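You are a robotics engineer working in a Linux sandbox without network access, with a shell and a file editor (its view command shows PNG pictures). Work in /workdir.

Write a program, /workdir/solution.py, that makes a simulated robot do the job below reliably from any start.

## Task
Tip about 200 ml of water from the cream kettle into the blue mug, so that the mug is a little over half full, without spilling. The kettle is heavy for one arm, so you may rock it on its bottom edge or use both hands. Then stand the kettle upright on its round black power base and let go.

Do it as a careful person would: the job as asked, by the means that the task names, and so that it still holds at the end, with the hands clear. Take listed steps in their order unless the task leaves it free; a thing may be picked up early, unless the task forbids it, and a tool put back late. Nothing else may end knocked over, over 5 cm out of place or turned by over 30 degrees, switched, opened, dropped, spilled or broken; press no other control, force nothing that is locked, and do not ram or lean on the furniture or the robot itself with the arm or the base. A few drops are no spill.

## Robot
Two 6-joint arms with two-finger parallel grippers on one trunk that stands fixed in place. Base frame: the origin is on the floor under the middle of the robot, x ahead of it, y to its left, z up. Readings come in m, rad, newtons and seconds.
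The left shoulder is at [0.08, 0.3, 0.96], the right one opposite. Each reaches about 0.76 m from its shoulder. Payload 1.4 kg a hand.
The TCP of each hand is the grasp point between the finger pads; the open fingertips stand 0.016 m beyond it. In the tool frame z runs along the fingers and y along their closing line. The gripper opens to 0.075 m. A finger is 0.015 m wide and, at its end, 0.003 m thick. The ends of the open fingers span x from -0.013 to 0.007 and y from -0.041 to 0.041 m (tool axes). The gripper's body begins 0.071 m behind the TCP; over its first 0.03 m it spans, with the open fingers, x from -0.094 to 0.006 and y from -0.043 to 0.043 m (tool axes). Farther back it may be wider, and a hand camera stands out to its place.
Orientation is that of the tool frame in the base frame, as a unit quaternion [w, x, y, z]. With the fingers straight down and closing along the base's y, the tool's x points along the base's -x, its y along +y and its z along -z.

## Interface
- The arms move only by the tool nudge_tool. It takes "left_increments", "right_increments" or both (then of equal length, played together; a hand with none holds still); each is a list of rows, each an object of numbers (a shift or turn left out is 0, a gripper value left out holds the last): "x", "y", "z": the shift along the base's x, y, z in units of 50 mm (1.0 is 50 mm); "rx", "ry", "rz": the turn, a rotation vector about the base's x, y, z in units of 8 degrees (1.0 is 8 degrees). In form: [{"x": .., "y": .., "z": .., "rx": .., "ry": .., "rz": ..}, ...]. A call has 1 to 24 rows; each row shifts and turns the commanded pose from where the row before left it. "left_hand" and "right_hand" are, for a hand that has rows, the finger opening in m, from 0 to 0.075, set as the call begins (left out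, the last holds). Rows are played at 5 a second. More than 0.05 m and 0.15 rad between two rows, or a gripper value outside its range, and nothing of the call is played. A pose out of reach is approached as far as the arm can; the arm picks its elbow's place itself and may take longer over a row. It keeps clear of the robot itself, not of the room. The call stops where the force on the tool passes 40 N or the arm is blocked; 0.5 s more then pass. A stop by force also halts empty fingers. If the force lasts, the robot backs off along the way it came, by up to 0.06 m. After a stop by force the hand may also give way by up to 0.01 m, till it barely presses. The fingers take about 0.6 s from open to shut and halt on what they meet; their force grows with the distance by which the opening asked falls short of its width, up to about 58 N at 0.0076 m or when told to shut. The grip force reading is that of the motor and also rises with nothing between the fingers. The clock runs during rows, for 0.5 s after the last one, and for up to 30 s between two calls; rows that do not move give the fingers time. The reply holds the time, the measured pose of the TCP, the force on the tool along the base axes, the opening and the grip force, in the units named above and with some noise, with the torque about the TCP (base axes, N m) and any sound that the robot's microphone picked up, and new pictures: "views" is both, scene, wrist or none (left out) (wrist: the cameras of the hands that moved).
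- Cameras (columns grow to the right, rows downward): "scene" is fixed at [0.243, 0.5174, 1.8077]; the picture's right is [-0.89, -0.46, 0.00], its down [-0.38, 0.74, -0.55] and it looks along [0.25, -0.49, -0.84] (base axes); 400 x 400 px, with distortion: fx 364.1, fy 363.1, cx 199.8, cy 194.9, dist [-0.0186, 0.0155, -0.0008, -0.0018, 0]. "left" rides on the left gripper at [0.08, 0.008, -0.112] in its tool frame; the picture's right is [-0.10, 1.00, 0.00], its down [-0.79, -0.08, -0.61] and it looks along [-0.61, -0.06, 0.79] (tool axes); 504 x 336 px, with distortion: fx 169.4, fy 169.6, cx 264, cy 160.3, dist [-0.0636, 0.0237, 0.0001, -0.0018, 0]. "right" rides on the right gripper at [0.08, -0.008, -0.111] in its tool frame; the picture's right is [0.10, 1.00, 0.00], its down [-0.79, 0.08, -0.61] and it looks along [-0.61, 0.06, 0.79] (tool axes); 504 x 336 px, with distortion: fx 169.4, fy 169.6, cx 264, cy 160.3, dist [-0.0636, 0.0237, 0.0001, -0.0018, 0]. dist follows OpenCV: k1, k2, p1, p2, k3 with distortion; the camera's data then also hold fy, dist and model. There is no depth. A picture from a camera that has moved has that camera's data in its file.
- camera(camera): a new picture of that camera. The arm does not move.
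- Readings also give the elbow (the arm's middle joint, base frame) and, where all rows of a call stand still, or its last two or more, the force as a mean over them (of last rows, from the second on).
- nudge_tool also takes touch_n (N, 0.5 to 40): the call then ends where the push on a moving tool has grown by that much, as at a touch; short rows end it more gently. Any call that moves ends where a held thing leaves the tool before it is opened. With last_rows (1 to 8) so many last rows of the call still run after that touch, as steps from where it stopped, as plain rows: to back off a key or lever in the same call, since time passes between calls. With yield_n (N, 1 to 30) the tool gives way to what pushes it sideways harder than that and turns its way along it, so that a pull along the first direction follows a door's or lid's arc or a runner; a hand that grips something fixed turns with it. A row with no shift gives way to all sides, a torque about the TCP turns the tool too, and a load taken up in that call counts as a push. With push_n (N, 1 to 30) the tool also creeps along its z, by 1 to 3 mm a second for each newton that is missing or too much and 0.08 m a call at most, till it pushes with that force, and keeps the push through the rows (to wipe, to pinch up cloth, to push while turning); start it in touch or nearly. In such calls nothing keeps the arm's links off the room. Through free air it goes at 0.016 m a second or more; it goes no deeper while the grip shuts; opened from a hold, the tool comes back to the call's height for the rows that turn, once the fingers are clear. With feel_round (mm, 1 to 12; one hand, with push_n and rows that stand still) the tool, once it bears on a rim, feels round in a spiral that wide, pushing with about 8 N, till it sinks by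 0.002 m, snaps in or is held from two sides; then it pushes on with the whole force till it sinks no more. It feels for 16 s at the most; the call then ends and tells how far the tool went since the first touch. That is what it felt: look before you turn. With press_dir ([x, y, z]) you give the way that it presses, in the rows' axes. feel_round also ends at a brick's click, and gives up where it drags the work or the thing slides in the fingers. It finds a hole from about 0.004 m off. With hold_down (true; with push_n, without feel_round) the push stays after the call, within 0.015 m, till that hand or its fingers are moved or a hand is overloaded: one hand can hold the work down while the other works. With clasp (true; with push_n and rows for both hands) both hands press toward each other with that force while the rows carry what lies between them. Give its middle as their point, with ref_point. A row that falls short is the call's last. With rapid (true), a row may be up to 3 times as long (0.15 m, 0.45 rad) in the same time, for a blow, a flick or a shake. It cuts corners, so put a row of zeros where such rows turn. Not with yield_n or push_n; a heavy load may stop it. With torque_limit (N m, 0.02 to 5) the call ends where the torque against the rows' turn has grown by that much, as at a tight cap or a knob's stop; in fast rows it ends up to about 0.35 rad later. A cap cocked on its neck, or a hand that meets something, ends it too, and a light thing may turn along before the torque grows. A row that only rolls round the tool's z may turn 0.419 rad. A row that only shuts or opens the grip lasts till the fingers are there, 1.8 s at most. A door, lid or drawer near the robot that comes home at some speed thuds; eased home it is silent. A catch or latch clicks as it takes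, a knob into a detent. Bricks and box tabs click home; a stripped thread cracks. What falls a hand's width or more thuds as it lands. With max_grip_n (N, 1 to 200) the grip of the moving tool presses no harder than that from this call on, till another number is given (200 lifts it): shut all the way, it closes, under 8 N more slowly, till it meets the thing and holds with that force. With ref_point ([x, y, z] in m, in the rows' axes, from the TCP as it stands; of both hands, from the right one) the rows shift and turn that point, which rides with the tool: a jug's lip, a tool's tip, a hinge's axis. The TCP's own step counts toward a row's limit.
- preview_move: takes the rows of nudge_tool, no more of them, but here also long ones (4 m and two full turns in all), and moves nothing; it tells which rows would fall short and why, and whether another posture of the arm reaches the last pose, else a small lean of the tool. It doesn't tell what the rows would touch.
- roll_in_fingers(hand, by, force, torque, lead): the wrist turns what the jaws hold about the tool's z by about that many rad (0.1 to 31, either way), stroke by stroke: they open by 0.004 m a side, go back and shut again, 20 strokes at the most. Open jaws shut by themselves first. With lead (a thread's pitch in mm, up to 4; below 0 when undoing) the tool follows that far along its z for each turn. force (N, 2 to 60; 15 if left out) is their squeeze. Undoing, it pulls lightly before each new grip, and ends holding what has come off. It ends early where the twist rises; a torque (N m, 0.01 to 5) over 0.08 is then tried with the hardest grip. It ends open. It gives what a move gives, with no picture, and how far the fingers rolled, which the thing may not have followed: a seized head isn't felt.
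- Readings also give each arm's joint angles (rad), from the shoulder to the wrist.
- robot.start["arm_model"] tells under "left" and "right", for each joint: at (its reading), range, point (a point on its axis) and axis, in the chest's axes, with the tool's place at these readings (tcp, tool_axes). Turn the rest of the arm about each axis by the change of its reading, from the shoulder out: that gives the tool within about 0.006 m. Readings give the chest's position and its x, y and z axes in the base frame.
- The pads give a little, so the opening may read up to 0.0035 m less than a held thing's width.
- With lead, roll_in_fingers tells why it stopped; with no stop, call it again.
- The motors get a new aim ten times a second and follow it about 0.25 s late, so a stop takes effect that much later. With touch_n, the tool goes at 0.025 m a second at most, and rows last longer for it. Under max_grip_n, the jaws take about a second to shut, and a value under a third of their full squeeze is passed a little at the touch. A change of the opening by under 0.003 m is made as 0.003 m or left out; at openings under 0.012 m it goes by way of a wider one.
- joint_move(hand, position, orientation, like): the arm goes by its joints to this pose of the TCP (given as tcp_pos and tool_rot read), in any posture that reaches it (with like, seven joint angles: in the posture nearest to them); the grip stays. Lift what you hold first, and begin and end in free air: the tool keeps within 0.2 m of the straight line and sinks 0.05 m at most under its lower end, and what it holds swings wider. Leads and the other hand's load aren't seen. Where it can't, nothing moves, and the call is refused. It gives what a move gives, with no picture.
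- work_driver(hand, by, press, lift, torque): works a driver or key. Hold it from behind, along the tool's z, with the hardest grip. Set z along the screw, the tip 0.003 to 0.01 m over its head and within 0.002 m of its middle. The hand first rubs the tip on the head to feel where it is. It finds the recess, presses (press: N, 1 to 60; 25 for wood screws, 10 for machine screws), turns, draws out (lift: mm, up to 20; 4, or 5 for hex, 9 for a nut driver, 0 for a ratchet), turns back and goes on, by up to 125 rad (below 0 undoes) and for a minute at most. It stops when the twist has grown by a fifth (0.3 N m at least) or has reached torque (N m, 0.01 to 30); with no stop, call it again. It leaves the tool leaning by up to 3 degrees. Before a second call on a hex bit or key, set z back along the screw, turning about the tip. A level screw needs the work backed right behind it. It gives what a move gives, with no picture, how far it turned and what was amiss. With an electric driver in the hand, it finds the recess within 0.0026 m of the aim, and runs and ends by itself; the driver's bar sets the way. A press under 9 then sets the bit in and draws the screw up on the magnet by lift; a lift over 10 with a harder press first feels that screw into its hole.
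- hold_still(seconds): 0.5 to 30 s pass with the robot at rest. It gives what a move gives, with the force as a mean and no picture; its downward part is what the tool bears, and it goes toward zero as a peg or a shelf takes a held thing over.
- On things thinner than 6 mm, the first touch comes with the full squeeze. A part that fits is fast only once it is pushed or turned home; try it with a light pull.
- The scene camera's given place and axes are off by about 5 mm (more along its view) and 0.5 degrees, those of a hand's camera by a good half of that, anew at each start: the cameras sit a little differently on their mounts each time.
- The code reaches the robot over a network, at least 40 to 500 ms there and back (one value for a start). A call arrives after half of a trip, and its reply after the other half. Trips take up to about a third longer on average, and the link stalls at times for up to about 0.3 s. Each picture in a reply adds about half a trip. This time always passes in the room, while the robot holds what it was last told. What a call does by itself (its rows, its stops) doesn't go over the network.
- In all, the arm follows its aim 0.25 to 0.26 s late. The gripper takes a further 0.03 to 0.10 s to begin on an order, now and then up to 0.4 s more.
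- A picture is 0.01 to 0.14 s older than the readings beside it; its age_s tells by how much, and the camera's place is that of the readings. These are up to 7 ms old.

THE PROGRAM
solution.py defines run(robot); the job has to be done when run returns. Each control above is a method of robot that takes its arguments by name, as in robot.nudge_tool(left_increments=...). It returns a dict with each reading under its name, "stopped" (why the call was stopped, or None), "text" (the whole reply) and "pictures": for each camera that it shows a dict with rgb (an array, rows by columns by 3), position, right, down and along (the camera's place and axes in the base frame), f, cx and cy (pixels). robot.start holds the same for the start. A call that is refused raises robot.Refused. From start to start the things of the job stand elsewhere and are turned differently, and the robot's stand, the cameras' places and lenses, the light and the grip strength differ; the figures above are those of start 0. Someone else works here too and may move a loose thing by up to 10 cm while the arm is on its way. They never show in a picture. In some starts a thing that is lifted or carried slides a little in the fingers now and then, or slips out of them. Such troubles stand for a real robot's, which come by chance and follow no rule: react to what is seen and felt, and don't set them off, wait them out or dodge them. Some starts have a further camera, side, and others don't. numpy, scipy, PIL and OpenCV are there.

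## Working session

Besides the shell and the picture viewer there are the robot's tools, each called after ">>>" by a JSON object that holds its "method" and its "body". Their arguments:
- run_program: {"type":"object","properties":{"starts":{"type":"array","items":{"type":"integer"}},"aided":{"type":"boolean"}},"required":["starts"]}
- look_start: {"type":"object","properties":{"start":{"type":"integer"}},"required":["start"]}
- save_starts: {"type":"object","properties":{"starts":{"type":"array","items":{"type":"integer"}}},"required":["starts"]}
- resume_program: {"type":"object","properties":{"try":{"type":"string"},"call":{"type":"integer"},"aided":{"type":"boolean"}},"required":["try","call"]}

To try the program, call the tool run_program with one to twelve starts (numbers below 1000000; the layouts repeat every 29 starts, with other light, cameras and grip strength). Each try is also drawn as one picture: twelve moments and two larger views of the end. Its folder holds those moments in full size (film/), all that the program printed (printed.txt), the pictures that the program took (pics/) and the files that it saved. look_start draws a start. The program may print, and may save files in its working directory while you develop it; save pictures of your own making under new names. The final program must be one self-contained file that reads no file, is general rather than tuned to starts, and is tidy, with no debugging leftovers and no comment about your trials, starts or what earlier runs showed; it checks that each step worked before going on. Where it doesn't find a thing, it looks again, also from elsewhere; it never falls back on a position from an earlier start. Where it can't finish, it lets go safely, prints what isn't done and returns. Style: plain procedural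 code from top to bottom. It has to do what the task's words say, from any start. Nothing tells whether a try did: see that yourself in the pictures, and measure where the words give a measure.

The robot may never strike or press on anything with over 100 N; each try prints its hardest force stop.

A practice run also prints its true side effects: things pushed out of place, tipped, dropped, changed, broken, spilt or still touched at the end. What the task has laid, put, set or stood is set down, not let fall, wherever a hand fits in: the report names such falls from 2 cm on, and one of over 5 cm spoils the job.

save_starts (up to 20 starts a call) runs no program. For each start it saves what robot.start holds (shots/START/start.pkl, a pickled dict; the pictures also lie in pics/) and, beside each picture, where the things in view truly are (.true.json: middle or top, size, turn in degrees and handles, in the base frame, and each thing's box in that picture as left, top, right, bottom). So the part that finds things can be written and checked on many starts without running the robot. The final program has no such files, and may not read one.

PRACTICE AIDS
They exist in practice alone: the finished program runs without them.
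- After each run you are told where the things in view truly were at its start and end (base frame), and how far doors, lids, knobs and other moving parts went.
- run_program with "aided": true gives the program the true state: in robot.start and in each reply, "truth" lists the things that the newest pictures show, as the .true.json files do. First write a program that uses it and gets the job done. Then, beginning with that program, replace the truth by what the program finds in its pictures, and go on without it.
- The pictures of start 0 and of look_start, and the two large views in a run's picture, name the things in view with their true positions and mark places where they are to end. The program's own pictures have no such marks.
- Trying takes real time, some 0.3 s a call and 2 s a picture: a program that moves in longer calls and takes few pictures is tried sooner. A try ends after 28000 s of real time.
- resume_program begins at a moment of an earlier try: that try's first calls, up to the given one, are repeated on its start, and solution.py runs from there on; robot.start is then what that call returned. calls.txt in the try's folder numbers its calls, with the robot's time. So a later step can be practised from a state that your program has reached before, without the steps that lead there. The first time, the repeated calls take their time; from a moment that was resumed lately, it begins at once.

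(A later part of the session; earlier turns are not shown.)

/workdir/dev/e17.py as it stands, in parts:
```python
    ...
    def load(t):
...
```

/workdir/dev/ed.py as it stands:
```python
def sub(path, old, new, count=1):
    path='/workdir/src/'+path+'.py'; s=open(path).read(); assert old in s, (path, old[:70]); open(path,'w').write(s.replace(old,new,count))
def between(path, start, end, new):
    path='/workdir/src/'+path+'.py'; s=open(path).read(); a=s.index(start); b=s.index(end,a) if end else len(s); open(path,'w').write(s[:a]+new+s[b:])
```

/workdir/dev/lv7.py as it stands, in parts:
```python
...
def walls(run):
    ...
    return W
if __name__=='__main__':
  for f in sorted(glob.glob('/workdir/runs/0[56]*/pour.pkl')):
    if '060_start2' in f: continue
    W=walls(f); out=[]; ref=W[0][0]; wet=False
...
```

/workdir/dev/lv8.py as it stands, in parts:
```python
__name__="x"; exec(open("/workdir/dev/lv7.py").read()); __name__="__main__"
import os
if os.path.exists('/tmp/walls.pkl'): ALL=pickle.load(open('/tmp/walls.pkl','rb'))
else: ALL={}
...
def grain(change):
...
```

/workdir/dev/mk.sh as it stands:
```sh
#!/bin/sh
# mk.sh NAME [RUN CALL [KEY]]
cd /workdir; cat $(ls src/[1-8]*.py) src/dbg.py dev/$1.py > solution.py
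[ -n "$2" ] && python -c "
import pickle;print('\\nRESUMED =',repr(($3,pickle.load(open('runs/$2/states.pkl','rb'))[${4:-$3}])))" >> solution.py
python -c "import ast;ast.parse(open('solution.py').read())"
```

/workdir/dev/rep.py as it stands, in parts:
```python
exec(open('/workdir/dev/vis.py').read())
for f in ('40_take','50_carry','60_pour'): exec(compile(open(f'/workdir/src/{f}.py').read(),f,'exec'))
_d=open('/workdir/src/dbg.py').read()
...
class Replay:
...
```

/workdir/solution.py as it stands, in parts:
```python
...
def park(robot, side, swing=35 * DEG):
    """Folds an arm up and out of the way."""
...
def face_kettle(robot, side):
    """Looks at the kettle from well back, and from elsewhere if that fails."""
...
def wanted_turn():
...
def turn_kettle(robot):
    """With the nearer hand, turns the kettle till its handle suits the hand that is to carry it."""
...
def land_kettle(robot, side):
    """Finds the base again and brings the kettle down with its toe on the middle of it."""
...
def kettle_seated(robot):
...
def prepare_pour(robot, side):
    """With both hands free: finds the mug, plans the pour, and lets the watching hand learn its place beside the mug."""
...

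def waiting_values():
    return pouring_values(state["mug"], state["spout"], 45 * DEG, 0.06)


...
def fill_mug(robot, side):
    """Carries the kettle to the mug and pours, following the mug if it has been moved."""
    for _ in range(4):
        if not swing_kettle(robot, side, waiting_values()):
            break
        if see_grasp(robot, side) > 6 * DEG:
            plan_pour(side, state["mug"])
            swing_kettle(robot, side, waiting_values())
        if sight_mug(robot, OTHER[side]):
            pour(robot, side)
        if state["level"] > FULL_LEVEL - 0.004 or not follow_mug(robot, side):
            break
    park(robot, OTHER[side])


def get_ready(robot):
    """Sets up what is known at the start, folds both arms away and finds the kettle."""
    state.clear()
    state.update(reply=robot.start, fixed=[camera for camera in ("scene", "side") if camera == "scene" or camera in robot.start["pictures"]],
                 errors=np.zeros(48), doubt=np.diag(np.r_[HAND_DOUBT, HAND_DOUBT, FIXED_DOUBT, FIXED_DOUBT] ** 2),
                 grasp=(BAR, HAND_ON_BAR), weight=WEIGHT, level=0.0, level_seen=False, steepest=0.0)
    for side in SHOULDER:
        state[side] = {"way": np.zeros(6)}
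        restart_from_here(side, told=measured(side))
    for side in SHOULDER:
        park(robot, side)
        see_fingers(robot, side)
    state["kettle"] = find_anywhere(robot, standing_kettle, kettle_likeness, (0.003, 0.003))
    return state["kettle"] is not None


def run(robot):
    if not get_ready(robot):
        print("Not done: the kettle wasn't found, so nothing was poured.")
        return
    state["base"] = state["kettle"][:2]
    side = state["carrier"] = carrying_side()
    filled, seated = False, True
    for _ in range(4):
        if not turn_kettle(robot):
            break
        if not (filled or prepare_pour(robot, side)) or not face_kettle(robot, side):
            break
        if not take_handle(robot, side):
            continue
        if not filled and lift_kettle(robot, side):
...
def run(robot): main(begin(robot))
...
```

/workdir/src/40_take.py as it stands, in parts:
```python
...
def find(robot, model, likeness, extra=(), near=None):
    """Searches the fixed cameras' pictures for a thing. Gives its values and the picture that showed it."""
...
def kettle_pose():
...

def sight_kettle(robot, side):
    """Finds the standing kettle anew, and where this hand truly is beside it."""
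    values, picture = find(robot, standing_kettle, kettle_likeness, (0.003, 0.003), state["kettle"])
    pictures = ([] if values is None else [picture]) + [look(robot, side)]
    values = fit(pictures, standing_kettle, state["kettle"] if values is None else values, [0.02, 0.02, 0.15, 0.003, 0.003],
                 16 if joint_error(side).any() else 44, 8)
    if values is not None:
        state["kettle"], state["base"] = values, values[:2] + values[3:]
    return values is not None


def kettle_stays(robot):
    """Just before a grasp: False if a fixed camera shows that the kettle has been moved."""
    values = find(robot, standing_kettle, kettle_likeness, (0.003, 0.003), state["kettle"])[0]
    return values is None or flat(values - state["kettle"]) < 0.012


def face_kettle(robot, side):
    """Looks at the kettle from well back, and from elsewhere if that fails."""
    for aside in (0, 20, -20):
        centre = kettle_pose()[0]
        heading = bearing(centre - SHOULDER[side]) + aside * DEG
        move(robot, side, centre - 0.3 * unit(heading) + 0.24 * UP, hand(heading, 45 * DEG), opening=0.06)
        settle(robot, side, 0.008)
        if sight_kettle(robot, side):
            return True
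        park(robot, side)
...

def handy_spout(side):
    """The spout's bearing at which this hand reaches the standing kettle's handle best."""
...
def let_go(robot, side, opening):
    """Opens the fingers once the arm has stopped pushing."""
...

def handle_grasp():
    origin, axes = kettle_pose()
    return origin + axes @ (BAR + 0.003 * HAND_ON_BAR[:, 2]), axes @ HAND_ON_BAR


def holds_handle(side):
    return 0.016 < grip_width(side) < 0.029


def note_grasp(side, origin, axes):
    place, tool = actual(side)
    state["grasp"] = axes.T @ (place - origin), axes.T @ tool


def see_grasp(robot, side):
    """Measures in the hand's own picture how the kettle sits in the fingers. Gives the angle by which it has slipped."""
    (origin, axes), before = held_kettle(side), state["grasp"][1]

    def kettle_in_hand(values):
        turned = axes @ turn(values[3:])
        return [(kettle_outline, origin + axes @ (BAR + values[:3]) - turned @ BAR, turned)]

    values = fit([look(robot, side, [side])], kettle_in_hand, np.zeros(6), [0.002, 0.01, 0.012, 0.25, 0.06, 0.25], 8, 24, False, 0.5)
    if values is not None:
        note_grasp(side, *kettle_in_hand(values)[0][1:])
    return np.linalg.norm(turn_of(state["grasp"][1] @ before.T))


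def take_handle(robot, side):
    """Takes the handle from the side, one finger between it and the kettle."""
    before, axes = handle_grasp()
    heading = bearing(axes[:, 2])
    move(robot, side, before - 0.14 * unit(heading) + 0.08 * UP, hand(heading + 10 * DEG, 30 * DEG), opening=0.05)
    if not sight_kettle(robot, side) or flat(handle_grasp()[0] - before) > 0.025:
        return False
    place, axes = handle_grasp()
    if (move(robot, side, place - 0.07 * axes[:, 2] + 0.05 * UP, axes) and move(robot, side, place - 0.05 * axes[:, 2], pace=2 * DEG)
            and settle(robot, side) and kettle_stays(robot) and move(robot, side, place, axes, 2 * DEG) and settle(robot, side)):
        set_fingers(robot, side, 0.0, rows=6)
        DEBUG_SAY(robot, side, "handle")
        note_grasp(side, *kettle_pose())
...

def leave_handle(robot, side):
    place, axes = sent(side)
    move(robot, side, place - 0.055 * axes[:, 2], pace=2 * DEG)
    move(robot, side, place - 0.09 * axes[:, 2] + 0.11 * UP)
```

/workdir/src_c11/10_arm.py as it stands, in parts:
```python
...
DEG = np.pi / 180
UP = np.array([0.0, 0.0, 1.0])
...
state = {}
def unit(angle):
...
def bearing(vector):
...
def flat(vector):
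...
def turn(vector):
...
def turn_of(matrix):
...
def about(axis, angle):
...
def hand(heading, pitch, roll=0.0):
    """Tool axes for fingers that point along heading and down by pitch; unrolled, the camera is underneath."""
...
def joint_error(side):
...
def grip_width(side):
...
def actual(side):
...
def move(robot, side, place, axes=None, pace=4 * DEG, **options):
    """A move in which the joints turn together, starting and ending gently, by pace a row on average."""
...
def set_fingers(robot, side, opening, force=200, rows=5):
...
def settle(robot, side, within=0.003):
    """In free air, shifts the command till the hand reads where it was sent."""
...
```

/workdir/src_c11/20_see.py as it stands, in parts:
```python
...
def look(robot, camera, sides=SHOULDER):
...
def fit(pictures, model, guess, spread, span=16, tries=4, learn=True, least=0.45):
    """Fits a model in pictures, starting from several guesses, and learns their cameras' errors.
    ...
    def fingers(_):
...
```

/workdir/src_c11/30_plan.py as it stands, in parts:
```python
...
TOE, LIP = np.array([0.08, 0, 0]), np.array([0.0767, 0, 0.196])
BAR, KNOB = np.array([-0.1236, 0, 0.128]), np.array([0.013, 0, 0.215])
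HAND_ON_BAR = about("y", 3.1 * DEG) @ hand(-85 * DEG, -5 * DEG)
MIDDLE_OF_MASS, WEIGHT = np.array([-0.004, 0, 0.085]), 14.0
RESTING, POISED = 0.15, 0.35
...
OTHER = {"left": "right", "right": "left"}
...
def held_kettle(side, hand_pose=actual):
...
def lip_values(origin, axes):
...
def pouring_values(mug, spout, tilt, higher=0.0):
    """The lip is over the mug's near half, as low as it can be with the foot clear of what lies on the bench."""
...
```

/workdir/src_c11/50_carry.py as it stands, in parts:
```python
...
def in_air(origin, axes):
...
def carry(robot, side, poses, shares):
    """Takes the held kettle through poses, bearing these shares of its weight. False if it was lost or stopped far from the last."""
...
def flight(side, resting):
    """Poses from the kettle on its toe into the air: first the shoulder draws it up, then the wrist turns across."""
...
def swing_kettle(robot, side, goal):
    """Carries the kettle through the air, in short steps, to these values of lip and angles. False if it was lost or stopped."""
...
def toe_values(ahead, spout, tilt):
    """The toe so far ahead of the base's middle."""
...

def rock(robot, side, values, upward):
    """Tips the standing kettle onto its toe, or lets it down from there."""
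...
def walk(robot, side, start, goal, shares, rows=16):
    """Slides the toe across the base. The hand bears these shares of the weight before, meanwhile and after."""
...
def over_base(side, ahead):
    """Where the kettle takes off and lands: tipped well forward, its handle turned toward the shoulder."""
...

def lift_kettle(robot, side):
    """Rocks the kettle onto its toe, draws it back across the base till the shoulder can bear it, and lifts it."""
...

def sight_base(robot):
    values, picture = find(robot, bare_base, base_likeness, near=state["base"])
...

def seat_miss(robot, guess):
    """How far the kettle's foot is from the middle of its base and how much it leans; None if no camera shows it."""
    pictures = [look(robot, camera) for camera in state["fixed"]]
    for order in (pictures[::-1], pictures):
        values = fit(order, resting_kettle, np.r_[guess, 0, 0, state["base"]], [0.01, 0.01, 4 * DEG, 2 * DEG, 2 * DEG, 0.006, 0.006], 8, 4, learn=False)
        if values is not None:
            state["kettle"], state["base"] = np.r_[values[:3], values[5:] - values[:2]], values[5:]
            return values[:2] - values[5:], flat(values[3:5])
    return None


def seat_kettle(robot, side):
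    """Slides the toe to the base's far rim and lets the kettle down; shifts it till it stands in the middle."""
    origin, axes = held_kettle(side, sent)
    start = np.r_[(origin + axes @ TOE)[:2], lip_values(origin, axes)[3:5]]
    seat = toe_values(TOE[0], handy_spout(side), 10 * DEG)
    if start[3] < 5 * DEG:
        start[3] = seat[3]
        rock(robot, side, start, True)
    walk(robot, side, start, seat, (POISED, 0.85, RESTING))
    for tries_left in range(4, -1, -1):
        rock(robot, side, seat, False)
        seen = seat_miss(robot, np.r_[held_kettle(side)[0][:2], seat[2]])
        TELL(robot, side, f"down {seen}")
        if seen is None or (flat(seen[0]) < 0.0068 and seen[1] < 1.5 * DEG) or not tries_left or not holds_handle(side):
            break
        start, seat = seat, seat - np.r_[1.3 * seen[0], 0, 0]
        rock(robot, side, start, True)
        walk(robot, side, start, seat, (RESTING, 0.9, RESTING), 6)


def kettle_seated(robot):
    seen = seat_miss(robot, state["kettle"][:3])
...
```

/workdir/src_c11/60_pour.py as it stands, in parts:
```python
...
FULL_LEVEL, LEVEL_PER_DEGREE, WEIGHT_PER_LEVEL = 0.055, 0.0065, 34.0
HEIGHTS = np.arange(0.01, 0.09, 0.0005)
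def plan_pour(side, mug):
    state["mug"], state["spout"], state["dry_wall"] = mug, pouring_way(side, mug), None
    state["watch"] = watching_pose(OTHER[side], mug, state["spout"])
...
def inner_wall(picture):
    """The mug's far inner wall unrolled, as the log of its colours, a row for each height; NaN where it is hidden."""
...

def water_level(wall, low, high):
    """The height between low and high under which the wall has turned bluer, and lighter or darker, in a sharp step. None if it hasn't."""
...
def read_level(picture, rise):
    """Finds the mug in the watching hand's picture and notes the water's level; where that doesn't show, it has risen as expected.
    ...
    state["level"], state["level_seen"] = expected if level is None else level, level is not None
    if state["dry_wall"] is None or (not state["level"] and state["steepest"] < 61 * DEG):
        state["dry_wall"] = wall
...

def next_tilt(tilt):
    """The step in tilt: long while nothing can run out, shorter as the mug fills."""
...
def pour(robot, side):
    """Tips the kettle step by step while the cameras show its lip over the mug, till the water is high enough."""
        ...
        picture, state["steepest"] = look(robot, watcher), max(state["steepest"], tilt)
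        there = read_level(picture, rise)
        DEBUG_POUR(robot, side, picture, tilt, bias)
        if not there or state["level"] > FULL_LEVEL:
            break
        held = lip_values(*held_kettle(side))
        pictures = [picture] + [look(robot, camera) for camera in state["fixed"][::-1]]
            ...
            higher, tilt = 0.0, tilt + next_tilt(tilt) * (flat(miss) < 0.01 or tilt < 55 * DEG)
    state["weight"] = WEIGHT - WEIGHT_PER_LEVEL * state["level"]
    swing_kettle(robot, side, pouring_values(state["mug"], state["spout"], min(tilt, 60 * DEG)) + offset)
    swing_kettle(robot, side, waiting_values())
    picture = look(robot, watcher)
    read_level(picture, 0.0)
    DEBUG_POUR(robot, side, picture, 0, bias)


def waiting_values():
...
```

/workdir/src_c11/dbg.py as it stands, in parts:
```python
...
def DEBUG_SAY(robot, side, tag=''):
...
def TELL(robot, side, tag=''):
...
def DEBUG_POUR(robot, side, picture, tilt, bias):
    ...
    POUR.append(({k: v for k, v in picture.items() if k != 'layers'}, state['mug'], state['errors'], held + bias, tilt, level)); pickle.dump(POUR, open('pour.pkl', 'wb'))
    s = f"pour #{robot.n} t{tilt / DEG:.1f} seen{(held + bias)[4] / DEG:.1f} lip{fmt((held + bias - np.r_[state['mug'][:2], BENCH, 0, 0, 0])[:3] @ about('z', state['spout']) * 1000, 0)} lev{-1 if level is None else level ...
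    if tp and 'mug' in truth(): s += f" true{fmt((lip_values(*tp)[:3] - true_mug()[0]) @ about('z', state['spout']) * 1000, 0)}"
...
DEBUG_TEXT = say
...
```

```bash
cd /workdir; python - <<'E'
exec(open('dev/ed.py').read())
# grasp
sub('30_plan','BAR, KNOB = np.array([-0.1236, 0, 0.128]), np.array([0.013, 0, 0.215])\nHAND_ON_BAR = about("y", 3.1 * DEG) @ hand(-85 * DEG, -5 * DEG)\n',
 'BAR, KNOB = np.array([-0.1238, 0, 0.124]), np.array([0.013, 0, 0.215])\nHAND_ON_BAR = about("y", 3.1 * DEG) @ hand(-85 * DEG, -5 * DEG)\nGRIP = BAR + 0.008 * HAND_ON_BAR[:, 2]\n')
between('40_take','def handle_grasp','def leave_handle','''def handle_grasp():
    origin, axes = kettle_pose()
    return origin + axes @ GRIP, axes @ HAND_ON_BAR


def holds_handle(side):
    return 0.016 < grip_width(side) < 0.033


def note_grasp(side, origin, axes):
    place, tool = actual(side)
    state["grasp"] = axes.T @ (place - origin), axes.T @ tool


def see_grasp(robot, side):
    """Measures in the hand's own picture how the kettle sits in the fingers. False if it has slid or turned in them."""
    origin, axes = held_kettle(side)

    def kettle_in_hand(values):
        turned = axes @ turn(values[3:])
        return [(kettle_outline, origin + axes @ (BAR + values[:3]) - turned @ BAR, turned)]

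    values = fit([look(robot, side, [side])], kettle_in_hand, np.zeros(6), [0.002, 0.008, 0.012, 0.25, 0.06, 0.25], 8, 24, False, 0.5)
    if values is not None:
        note_grasp(side, *kettle_in_hand(values)[0][1:])
    place, tool = state["grasp"]
    DEBUG_TEXT("  grasp", np.round((place - GRIP) * 1000), np.round(turn_of(tool @ HAND_ON_BAR.T) / DEG, 1), grip_width(side))
    return 0.02 < grip_width(side) < 0.0242 and np.linalg.norm(place - GRIP) < 0.013 and np.linalg.norm(turn_of(tool @ HAND_ON_BAR.T)) < 7 * DEG


def take_handle(robot, side):
    """Takes the handle from the side, one finger between it and the kettle."""
    before, axes = handle_grasp()
    heading = bearing(axes[:, 2])
    move(robot, side, before - 0.145 * unit(heading) + 0.08 * UP, hand(heading + 10 * DEG, 30 * DEG), opening=0.05)
    if not sight_kettle(robot, side) or flat(handle_grasp()[0] - before) > 0.025:
        return False
    place, axes = handle_grasp()
    if (move(robot, side, place - 0.075 * axes[:, 2] + 0.05 * UP, axes) and move(robot, side, place - 0.055 * axes[:, 2], pace=2 * DEG)
            and settle(robot, side) and kettle_stays(robot) and move(robot, side, place, axes, 2 * DEG) and settle(robot, side)):
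        set_fingers(robot, side, 0.0, rows=6)
        DEBUG_SAY(robot, side, "handle")
        note_grasp(side, *kettle_pose())
        if holds_handle(side) and see_grasp(robot, side):
            return True
        let_go(robot, side, 0.05)
    leave_handle(robot, side)
    return False


''')
sub('40_take','move(robot, side, place - 0.055 * axes[:, 2], pace=2 * DEG)\n    move(robot, side, place - 0.09 * axes[:, 2] + 0.11 * UP)','move(robot, side, place - 0.06 * axes[:, 2], pace=2 * DEG)\n    move(robot, side, place - 0.095 * axes[:, 2] + 0.11 * UP)')
between('40_take','def sight_kettle','def face_kettle','''def sight_kettle(robot, side):
    """Finds the standing kettle anew, and where this hand truly is beside it."""
    values, picture = find(robot, standing_kettle, kettle_likeness, (0.003, 0.003), state["kettle"])
    pictures = ([] if values is None else [picture]) + [look(robot, side)]
    values = fit(pictures, standing_kettle, state["kettle"] if values is None else values, [0.02, 0.02, 0.15, 0.003, 0.003],
                 16 if joint_error(side).any() else 44, 8)
    if values is not None:
        state["kettle"], state["base"] = values, values[:2] + values[3:]
    return values is not None


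def kettle_stays(robot):
    """Just before a grasp: False if a fixed camera shows that the kettle has been moved."""
    values, picture = find(robot, standing_kettle, kettle_likeness, (0.003, 0.003), state["kettle"])
    return values is None or flat(values - state["kettle"]) < (0.012 if picture["camera"] == "scene" else 0.03)


''')
# carry
between('50_carry','def lift_kettle','def sight_base','''def lift_kettle(robot, side, choosy):
    """Rocks the kettle onto its toe, draws it back across the base till the shoulder can bear it, and lifts it.

    If choosy, it goes no further once the handle has slid in the fingers."""
    origin, axes = kettle_pose()
    rocked, drawn = np.r_[(origin + axes @ TOE)[:2], state["kettle"][2], 9 * DEG], over_base(side, -0.05)
    if not rock(robot, side, rocked, True) or (not see_grasp(robot, side) and choosy):
        return False
    if not walk(robot, side, rocked, drawn, (RESTING, 0.55, POISED)):
        return False
    TELL(robot, side, "walked")
    if not see_grasp(robot, side) and (choosy or not walk(robot, side, toe_now(side), drawn, (POISED, 0.55, POISED), 6)):
        return False
    poses = flight(side, drawn)
    carry(robot, side, poses, np.interp(np.arange(len(poses)), [-1, 2], [POISED, 1]))
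    TELL(robot, side, "lifted")
    return holds_handle(side) and in_air(*held_kettle(side)) and (see_grasp(robot, side) or not choosy)


''')
sub('50_carry','''def rock(robot''','''def toe_now(side):
    origin, axes = held_kettle(side, sent)
    return np.r_[(origin + axes @ TOE)[:2], lip_values(origin, axes)[3:5]]


def rock(robot''')
between('50_carry','def seat_miss','def kettle_seated','''def seat_miss(robot, guess):
    """How far the kettle's foot is from the middle of its base and how much it leans; None if no camera shows it."""
    for camera in state["fixed"]:
        values = fit([look(robot, camera)], resting_kettle, np.r_[guess, 0, 0, state["base"]],
                     [0.012, 0.012, 4 * DEG, 2 * DEG, 2 * DEG, 0.008, 0.008], 12, 6, learn=False)
        if values is not None:
            state["kettle"], state["base"] = np.r_[values[:3], values[5:] - values[:2]], values[5:]
            return values[:2] - values[5:], flat(values[3:5])
    return None


def seat_kettle(robot, side):
    """Slides the toe to the base's far rim and lets the kettle down; shifts it till it stands in the middle."""
    start, seat = toe_now(side), toe_values(TOE[0], handy_spout(side), 10 * DEG)
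    if start[3] < 3 * DEG:
        start[3] = seat[3]
        rock(robot, side, start, True)
    walk(robot, side, start, seat, (POISED, 0.85, RESTING))
    for tries_left in range(4, -1, -1):
        rock(robot, side, seat, False)
        seen = seat_miss(robot, np.r_[held_kettle(side)[0][:2], seat[2]])
        TELL(robot, side, f"down {seen}")
        if seen is None or (flat(seen[0]) < 0.0068 and seen[1] < 4 * DEG) or not tries_left or not holds_handle(side):
            break
        see_grasp(robot, side)
        start, seat = seat, seat - np.r_[1.3 * seen[0], 0, 0]
        rock(robot, side, start, True)
        walk(robot, side, start, seat, (RESTING, 0.9, RESTING), 6)


''')
# level
between('60_pour','def water_level','def next_tilt','''def line_scores(strength, slants):
    """For each row, the best median of strength (NaN where hidden) along the straight lines across that slant by so many rows."""
    shifts = np.round(slants[:, None] * np.linspace(-1, 1, strength.shape[1])).astype(int)
    rows = np.clip(np.arange(len(strength))[:, None, None] + shifts, 0, len(strength) - 1)
    lines = np.ma.masked_invalid(strength)[rows, np.arange(strength.shape[1])]
    return (np.ma.median(lines, 2) * (lines.count(2) > 12)).filled(0).max(1)


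def stream_shows(change):
    """Whether a thin, light streak has appeared in front of the wall."""
    light = (change.mean(2) + change[..., 2] - change[..., 0])[(HEIGHTS > 0.04) & (HEIGHTS < 0.08)].T
    ridge = np.minimum(light[3:-3] - light[:-6], light[3:-3] - light[6:])
    state["streak"] = line_scores(np.pad(np.nan_to_num(ridge), ((1, 1), (0, 0))), np.arange(-10, 11)).max()
    return state["streak"] > 0.08


def water_line(change, low, high, margin=0.0):
    """The height between low and high under which the wall has turned bluer, and lighter or darker, in a step that stands
    out from the picture's grain. None if there is none."""
    steps = change[:-10] - change[10:]
    steps -= median_filter(np.nan_to_num(steps), (51, 1, 1))
    strength = cv2.blur(np.nan_to_num(2.5 * (steps[..., 2] - steps[..., 0]) + np.abs(steps.mean(2))), (3, 3)) + 0 * steps[..., 0]
    heights = HEIGHTS[5:-5]
    scores = line_scores(strength, np.arange(-8, 9, 2)) * (low < heights) * (heights < high)
    state["score"] = scores.max()
    return heights[np.argmax(scores)] if scores.max() > 0.04 + 4.5 * state["grain"] + margin else None


def wall_change(picture):
    """Finds the mug in the watching hand's picture. Gives how its inner wall differs from before the pour; None if it isn't there."""
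    mug = fit([picture], standing_mug, state["mug"], [0.003, 0.003, 0.05], 4, 1, learn=False)
    if mug is None:
        return None
    state["mug"] = mug
    wall = inner_wall(picture)
    if state["dry_wall"] is None:
        state["dry_wall"] = wall
    return wall - state["dry_wall"]


def note_level(change, rise):
    """Notes the water's level during the pour. Once water runs, where the level doesn't show it has risen as expected."""
    flowing = stream_shows(change)
    state["flowed"] |= flowing
    if state["level"]:
        expected = state["level"] + rise
        line = water_line(change, state["level"] - 0.008, max(expected, 0.025) + 0.018)
    else:
        expected, shade = 0.012 * flowing, change.mean(2)[HEIGHTS < 0.06]
        if not flowing:
            state["grain"] = np.nanmedian(np.abs(shade[:, 2:-2] - (shade[:, :-4] + shade[:, 4:]) / 2))
        line = water_line(change, 0, 0.045, 0.0 if flowing else 0.05) if state["steepest"] > 59 * DEG else None
    state["level"], state["level_seen"] = expected if line is None else line, line is not None
    if not state["level"]:
        state["dry_wall"] = np.where(np.isnan(change), state["dry_wall"], state["dry_wall"] + change / 2)


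def check_level(robot, side):
    """Reads the level of the calm water. The mug counts as empty if neither that nor a stream has shown."""
    pictures = [look(robot, OTHER[side]) for _ in range(3)]
    changes = [change for change in map(wall_change, pictures) if change is not None]
    if changes:
        line = water_line(np.mean(changes, 0), 0, 0.08)
        state["level"], state["level_seen"] = state["level"] * state["flowed"] if line is None else line, line is not None
    DEBUG_POUR(robot, side, pictures[0], 0, np.zeros(6))


''')
sub('60_pour','''        there = read_level(picture, rise)
        DEBUG_POUR(robot, side, picture, tilt, bias)
        if not there or state["level"] > FULL_LEVEL:
            break
''','''        change = wall_change(picture)
        if change is None:
            break
        note_level(change, rise)
        DEBUG_POUR(robot, side, picture, tilt, bias)
        if state["level"] > FULL_LEVEL:
            break
''')
sub('60_pour','''    state["weight"] = WEIGHT - WEIGHT_PER_LEVEL * state["level"]
    swing_kettle(robot, side, pouring_values(state["mug"], state["spout"], min(tilt, 60 * DEG)) + offset)
    swing_kettle(robot, side, waiting_values())
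    picture = look(robot, watcher)
    read_level(picture, 0.0)
    DEBUG_POUR(robot, side, picture, 0, bias)
''','''    swing_kettle(robot, side, pouring_values(state["mug"], state["spout"], min(tilt, 60 * DEG)) + offset)
    swing_kettle(robot, side, waiting_values())
    check_level(robot, side)
    state["weight"] = WEIGHT - WEIGHT_PER_LEVEL * state["level"]
''')
sub('dbg',''':{state.get('score', 0):.2f} w''',''':{state.get('score', 0):.2f} s{state.get('streak', 0):.2f} g{state.get('grain', 0) * 1000:.0f} w''')
E
cat > dev/lv9.py <<'E'
__name__="x"; exec(open("/workdir/dev/lv7.py").read()); __name__="__main__"
exec(open('/workdir/src/60_pour.py').read())
ALL=pickle.load(open('/tmp/walls.pkl','rb'))
import glob
for f in sorted(glob.glob('/workdir/runs/0[6-9]*/pour.pkl')):
    if f not in ALL and '060_start2' not in f: ALL[f]=walls(f)
pickle.dump(ALL,open('/tmp/walls.pkl','wb'))
for f,W in ALL.items():
    if sys.argv[1:] and not any(a in f for a in sys.argv[1:]): continue
    state.update(dry_wall=W[0][0].copy(),level=0.0,flowed=False,steepest=0.0,grain=0.02); out=[]
    for w,t in W[1:]:
        ch=w-state['dry_wall']
        if t<1:
            l=water_line(ch,0,0.08); out.append(f"calm {-1 if l is None else l*1000:.0f}/{state['score']*100:.0f}"); continue
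        rise=LEVEL_PER_DEGREE*max(t-state['steepest']/DEG,0) if state['level'] else 0; state['steepest']=max(state['steepest'],t*DEG)
        note_level(ch,rise)
        out.append(f"{t:.1f}:{state['level']*1000:.0f}{'' if state['level_seen'] else '?'}" if state['level'] else '.')
    print(f.split('/')[-2].replace('start',''),f"g{state['grain']*1000:.0f}",' '.join(out))
E
python dev/lv9.py
```

```text
056_10 g13 . . . . . . . . 72.3:13 73.2:15 74.0:21 74.7:26 75.8:32 77.0:39 77.1:49 78.6:55 79.5:61
059_0 g10 . . . . . . . . . . 71.7:12? 73.0:13 74.3:19 75.6:29 76.1:33 76.6:38
059_10 g10 . . . . . . . 72.0:13 73.3:13 74.6:20 75.9:28 77.2:38 78.5:46 79.5:58
059_17 g7 . . . . . . . . . . . . . . . .
059_2 g11 . . . . . . . . . . . 73.2:13 73.7:13
060_0 g9 . . . . . . . 72.0:13 73.3:18 74.6:24 75.9:33 77.2:41 78.5:51 79.0:58 calm 60/29
060_1 g10 . . . . . . . . . . . . 75.9:24 77.2:30 78.5:39 79.8:48 80.6:57 81.1:64 calm 65/30
060_14 g10 . . . . . . . . 74.0:13 76.0:16 77.3:26 78.6:37 79.9:49 80.6:56 81.1:65 calm 66/14
060_17 g11 . . . . . . . . 73.3:13 74.6:22 75.9:30 77.2:36 78.5:45 79.7:54 80.2:61 calm 63/24
060_6 g12 . . . . . . . 72.0:12? 74.0:13 75.3:25 76.6:35 77.9:46 79.1:53 79.6:61 calm 62/14
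064_2 g8 . . . . . . . . 74.0:13 76.0:17 77.3:27 78.6:39 79.9:48 80.5:55 calm 58/26
065_61 g9 . . . . . . . . 74.0:13 76.0:15 77.3:27 78.6:38 79.9:46 80.8:55 81.3:62 calm 63/32
065_62 g7 . . . . . . . . 72.0:12? 74.0:13 75.3:22 76.6:33 77.9:41 79.2:52 79.7:58 calm 59/23
065_63 g16 . . . . . calm -1/6
065_65 g7 . . . . . . . . . 76.0:13 77.3:23 78.6:30 79.9:42 81.1:51 81.6:60 calm 61/22
065_67 g10 . . . . . . . . 74.0:13 75.3:16 76.6:27 77.9:34 79.2:44 80.2:52 80.7:60 calm 61/23
065_68 g23 . . . . calm -1/12
065_69 g22 . . . . . calm -1/9
065_71 g27 . . . . . . . . . . 71.7:12? 73.0:13 74.3:19 75.6:26 76.9:35 78.2:46 79.1:57 calm 61/17
065_73 g10 . . . . . . . . . 73.2:13 74.0:14 74.5:18 75.0:22 calm 25/27
065_78 g11 . . . . . . . . 74.0:14 75.3:20 76.6:28 77.9:37 79.2:47 80.1:57 calm 60/13
065_81 g17 . . . . . . . . . . calm -1/8
```

```bash
cd /workdir; python - <<'E'
exec(open('dev/ed.py').read())
sub('50_carry',' and in_air(*held_kettle(side)) and (see_grasp(robot, side) or not choosy)',' and in_air(*held_kettle(side))')
sub('60_pour','''    flowing = stream_shows(change)
    state["flowed"] |= flowing
    if state["level"]:
        expected = state["level"] + rise
        line = water_line(change, state["level"] - 0.008, max(expected, 0.025) + 0.018)
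''','''    flowing, wet = stream_shows(change), state["level"] > 0
    if wet:
        expected = state["level"] + rise
        line = water_line(change, state["level"] - 0.008, max(expected, 0.025) + 0.018)
''')
sub('60_pour','''    if not state["level"]:
        state["dry_wall"] =''','''    state["flowed"] |= flowing or (wet and line is not None)
    if not state["level"]:
        state["dry_wall"] =''')
sub('60_pour','if see_grasp(robot, side) > 6 * DEG:','if not see_grasp(robot, side):')
sub('60_pour','if state["level"] > FULL_LEVEL - 0.004 or not follow_mug','if mug_filled() or not follow_mug')
sub('60_pour','''def waiting_values''','''def mug_filled():
    return state["level"] > FULL_LEVEL - 0.002


def waiting_values''')
sub('70_run','grasp=(BAR, HAND_ON_BAR), weight=WEIGHT, level=0.0, level_seen=False, steepest=0.0)','grasp=(GRIP, HAND_ON_BAR), weight=WEIGHT, level=0.0, level_seen=False, flowed=False, grain=0.02, steepest=0.0)')
between('70_run','    filled, seated = False, True',None,'''    seated = True
    for tries_left in range(6, -1, -1):
        if abs(wanted_turn()) > 20 * DEG and not turn_kettle(robot):
            break
        state["grasp"] = GRIP, HAND_ON_BAR
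        if ("watch" not in state and not prepare_pour(robot, side)) or not face_kettle(robot, side):
            break
        if abs(wanted_turn()) > 25 * DEG or not take_handle(robot, side):
            continue
        if not mug_filled() and lift_kettle(robot, side, choosy=tries_left > 2):
            fill_mug(robot, side)
            land_kettle(robot, side)
        if holds_handle(side):
            seat_kettle(robot, side)
        let_go(robot, side, 0.05)
        leave_handle(robot, side)
        park(robot, side)
        seated = kettle_seated(robot)
        if mug_filled() and seated:
            print(f"Done: the kettle is on its base, and the water is {'seen' if state['level_seen'] else 'reckoned'} "
                  f"to stand {state['level'] * 1000:.0f} mm high in the mug.")
            return
    park(robot, side)
    if not mug_filled():
        print("Not done: the mug hasn't got its 200 ml of water.")
    if not seated:
        print("Not done: the kettle wasn't seen to stand squarely on its base.")
''')
E
cat dev/e0.py; sh dev/mk.sh e0; python - <<'E'
import subprocess
print(subprocess.run('cd /workdir; python -m pyflakes solution.py 2>&1 | head',shell=True,capture_output=True,text=True).stdout)
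E
cat > dev/t14.py <<'E'
exec(open('/workdir/dev/rep.py').read())
R=Replay('065_start79',14); R.n=14
v,p=find(R, standing_kettle, kettle_likeness, (0.003, 0.003), state["kettle"]); print(v,state['kettle'],p and p['camera'])
E
python dev/t14.py
```

```text
python3.13: No module named pyflakes
[ 0.761  -0.0462  1.5735 -0.0004  0.0004] [ 0.7635 -0.0341  1.5563 -0.0002 -0.0002] side
```

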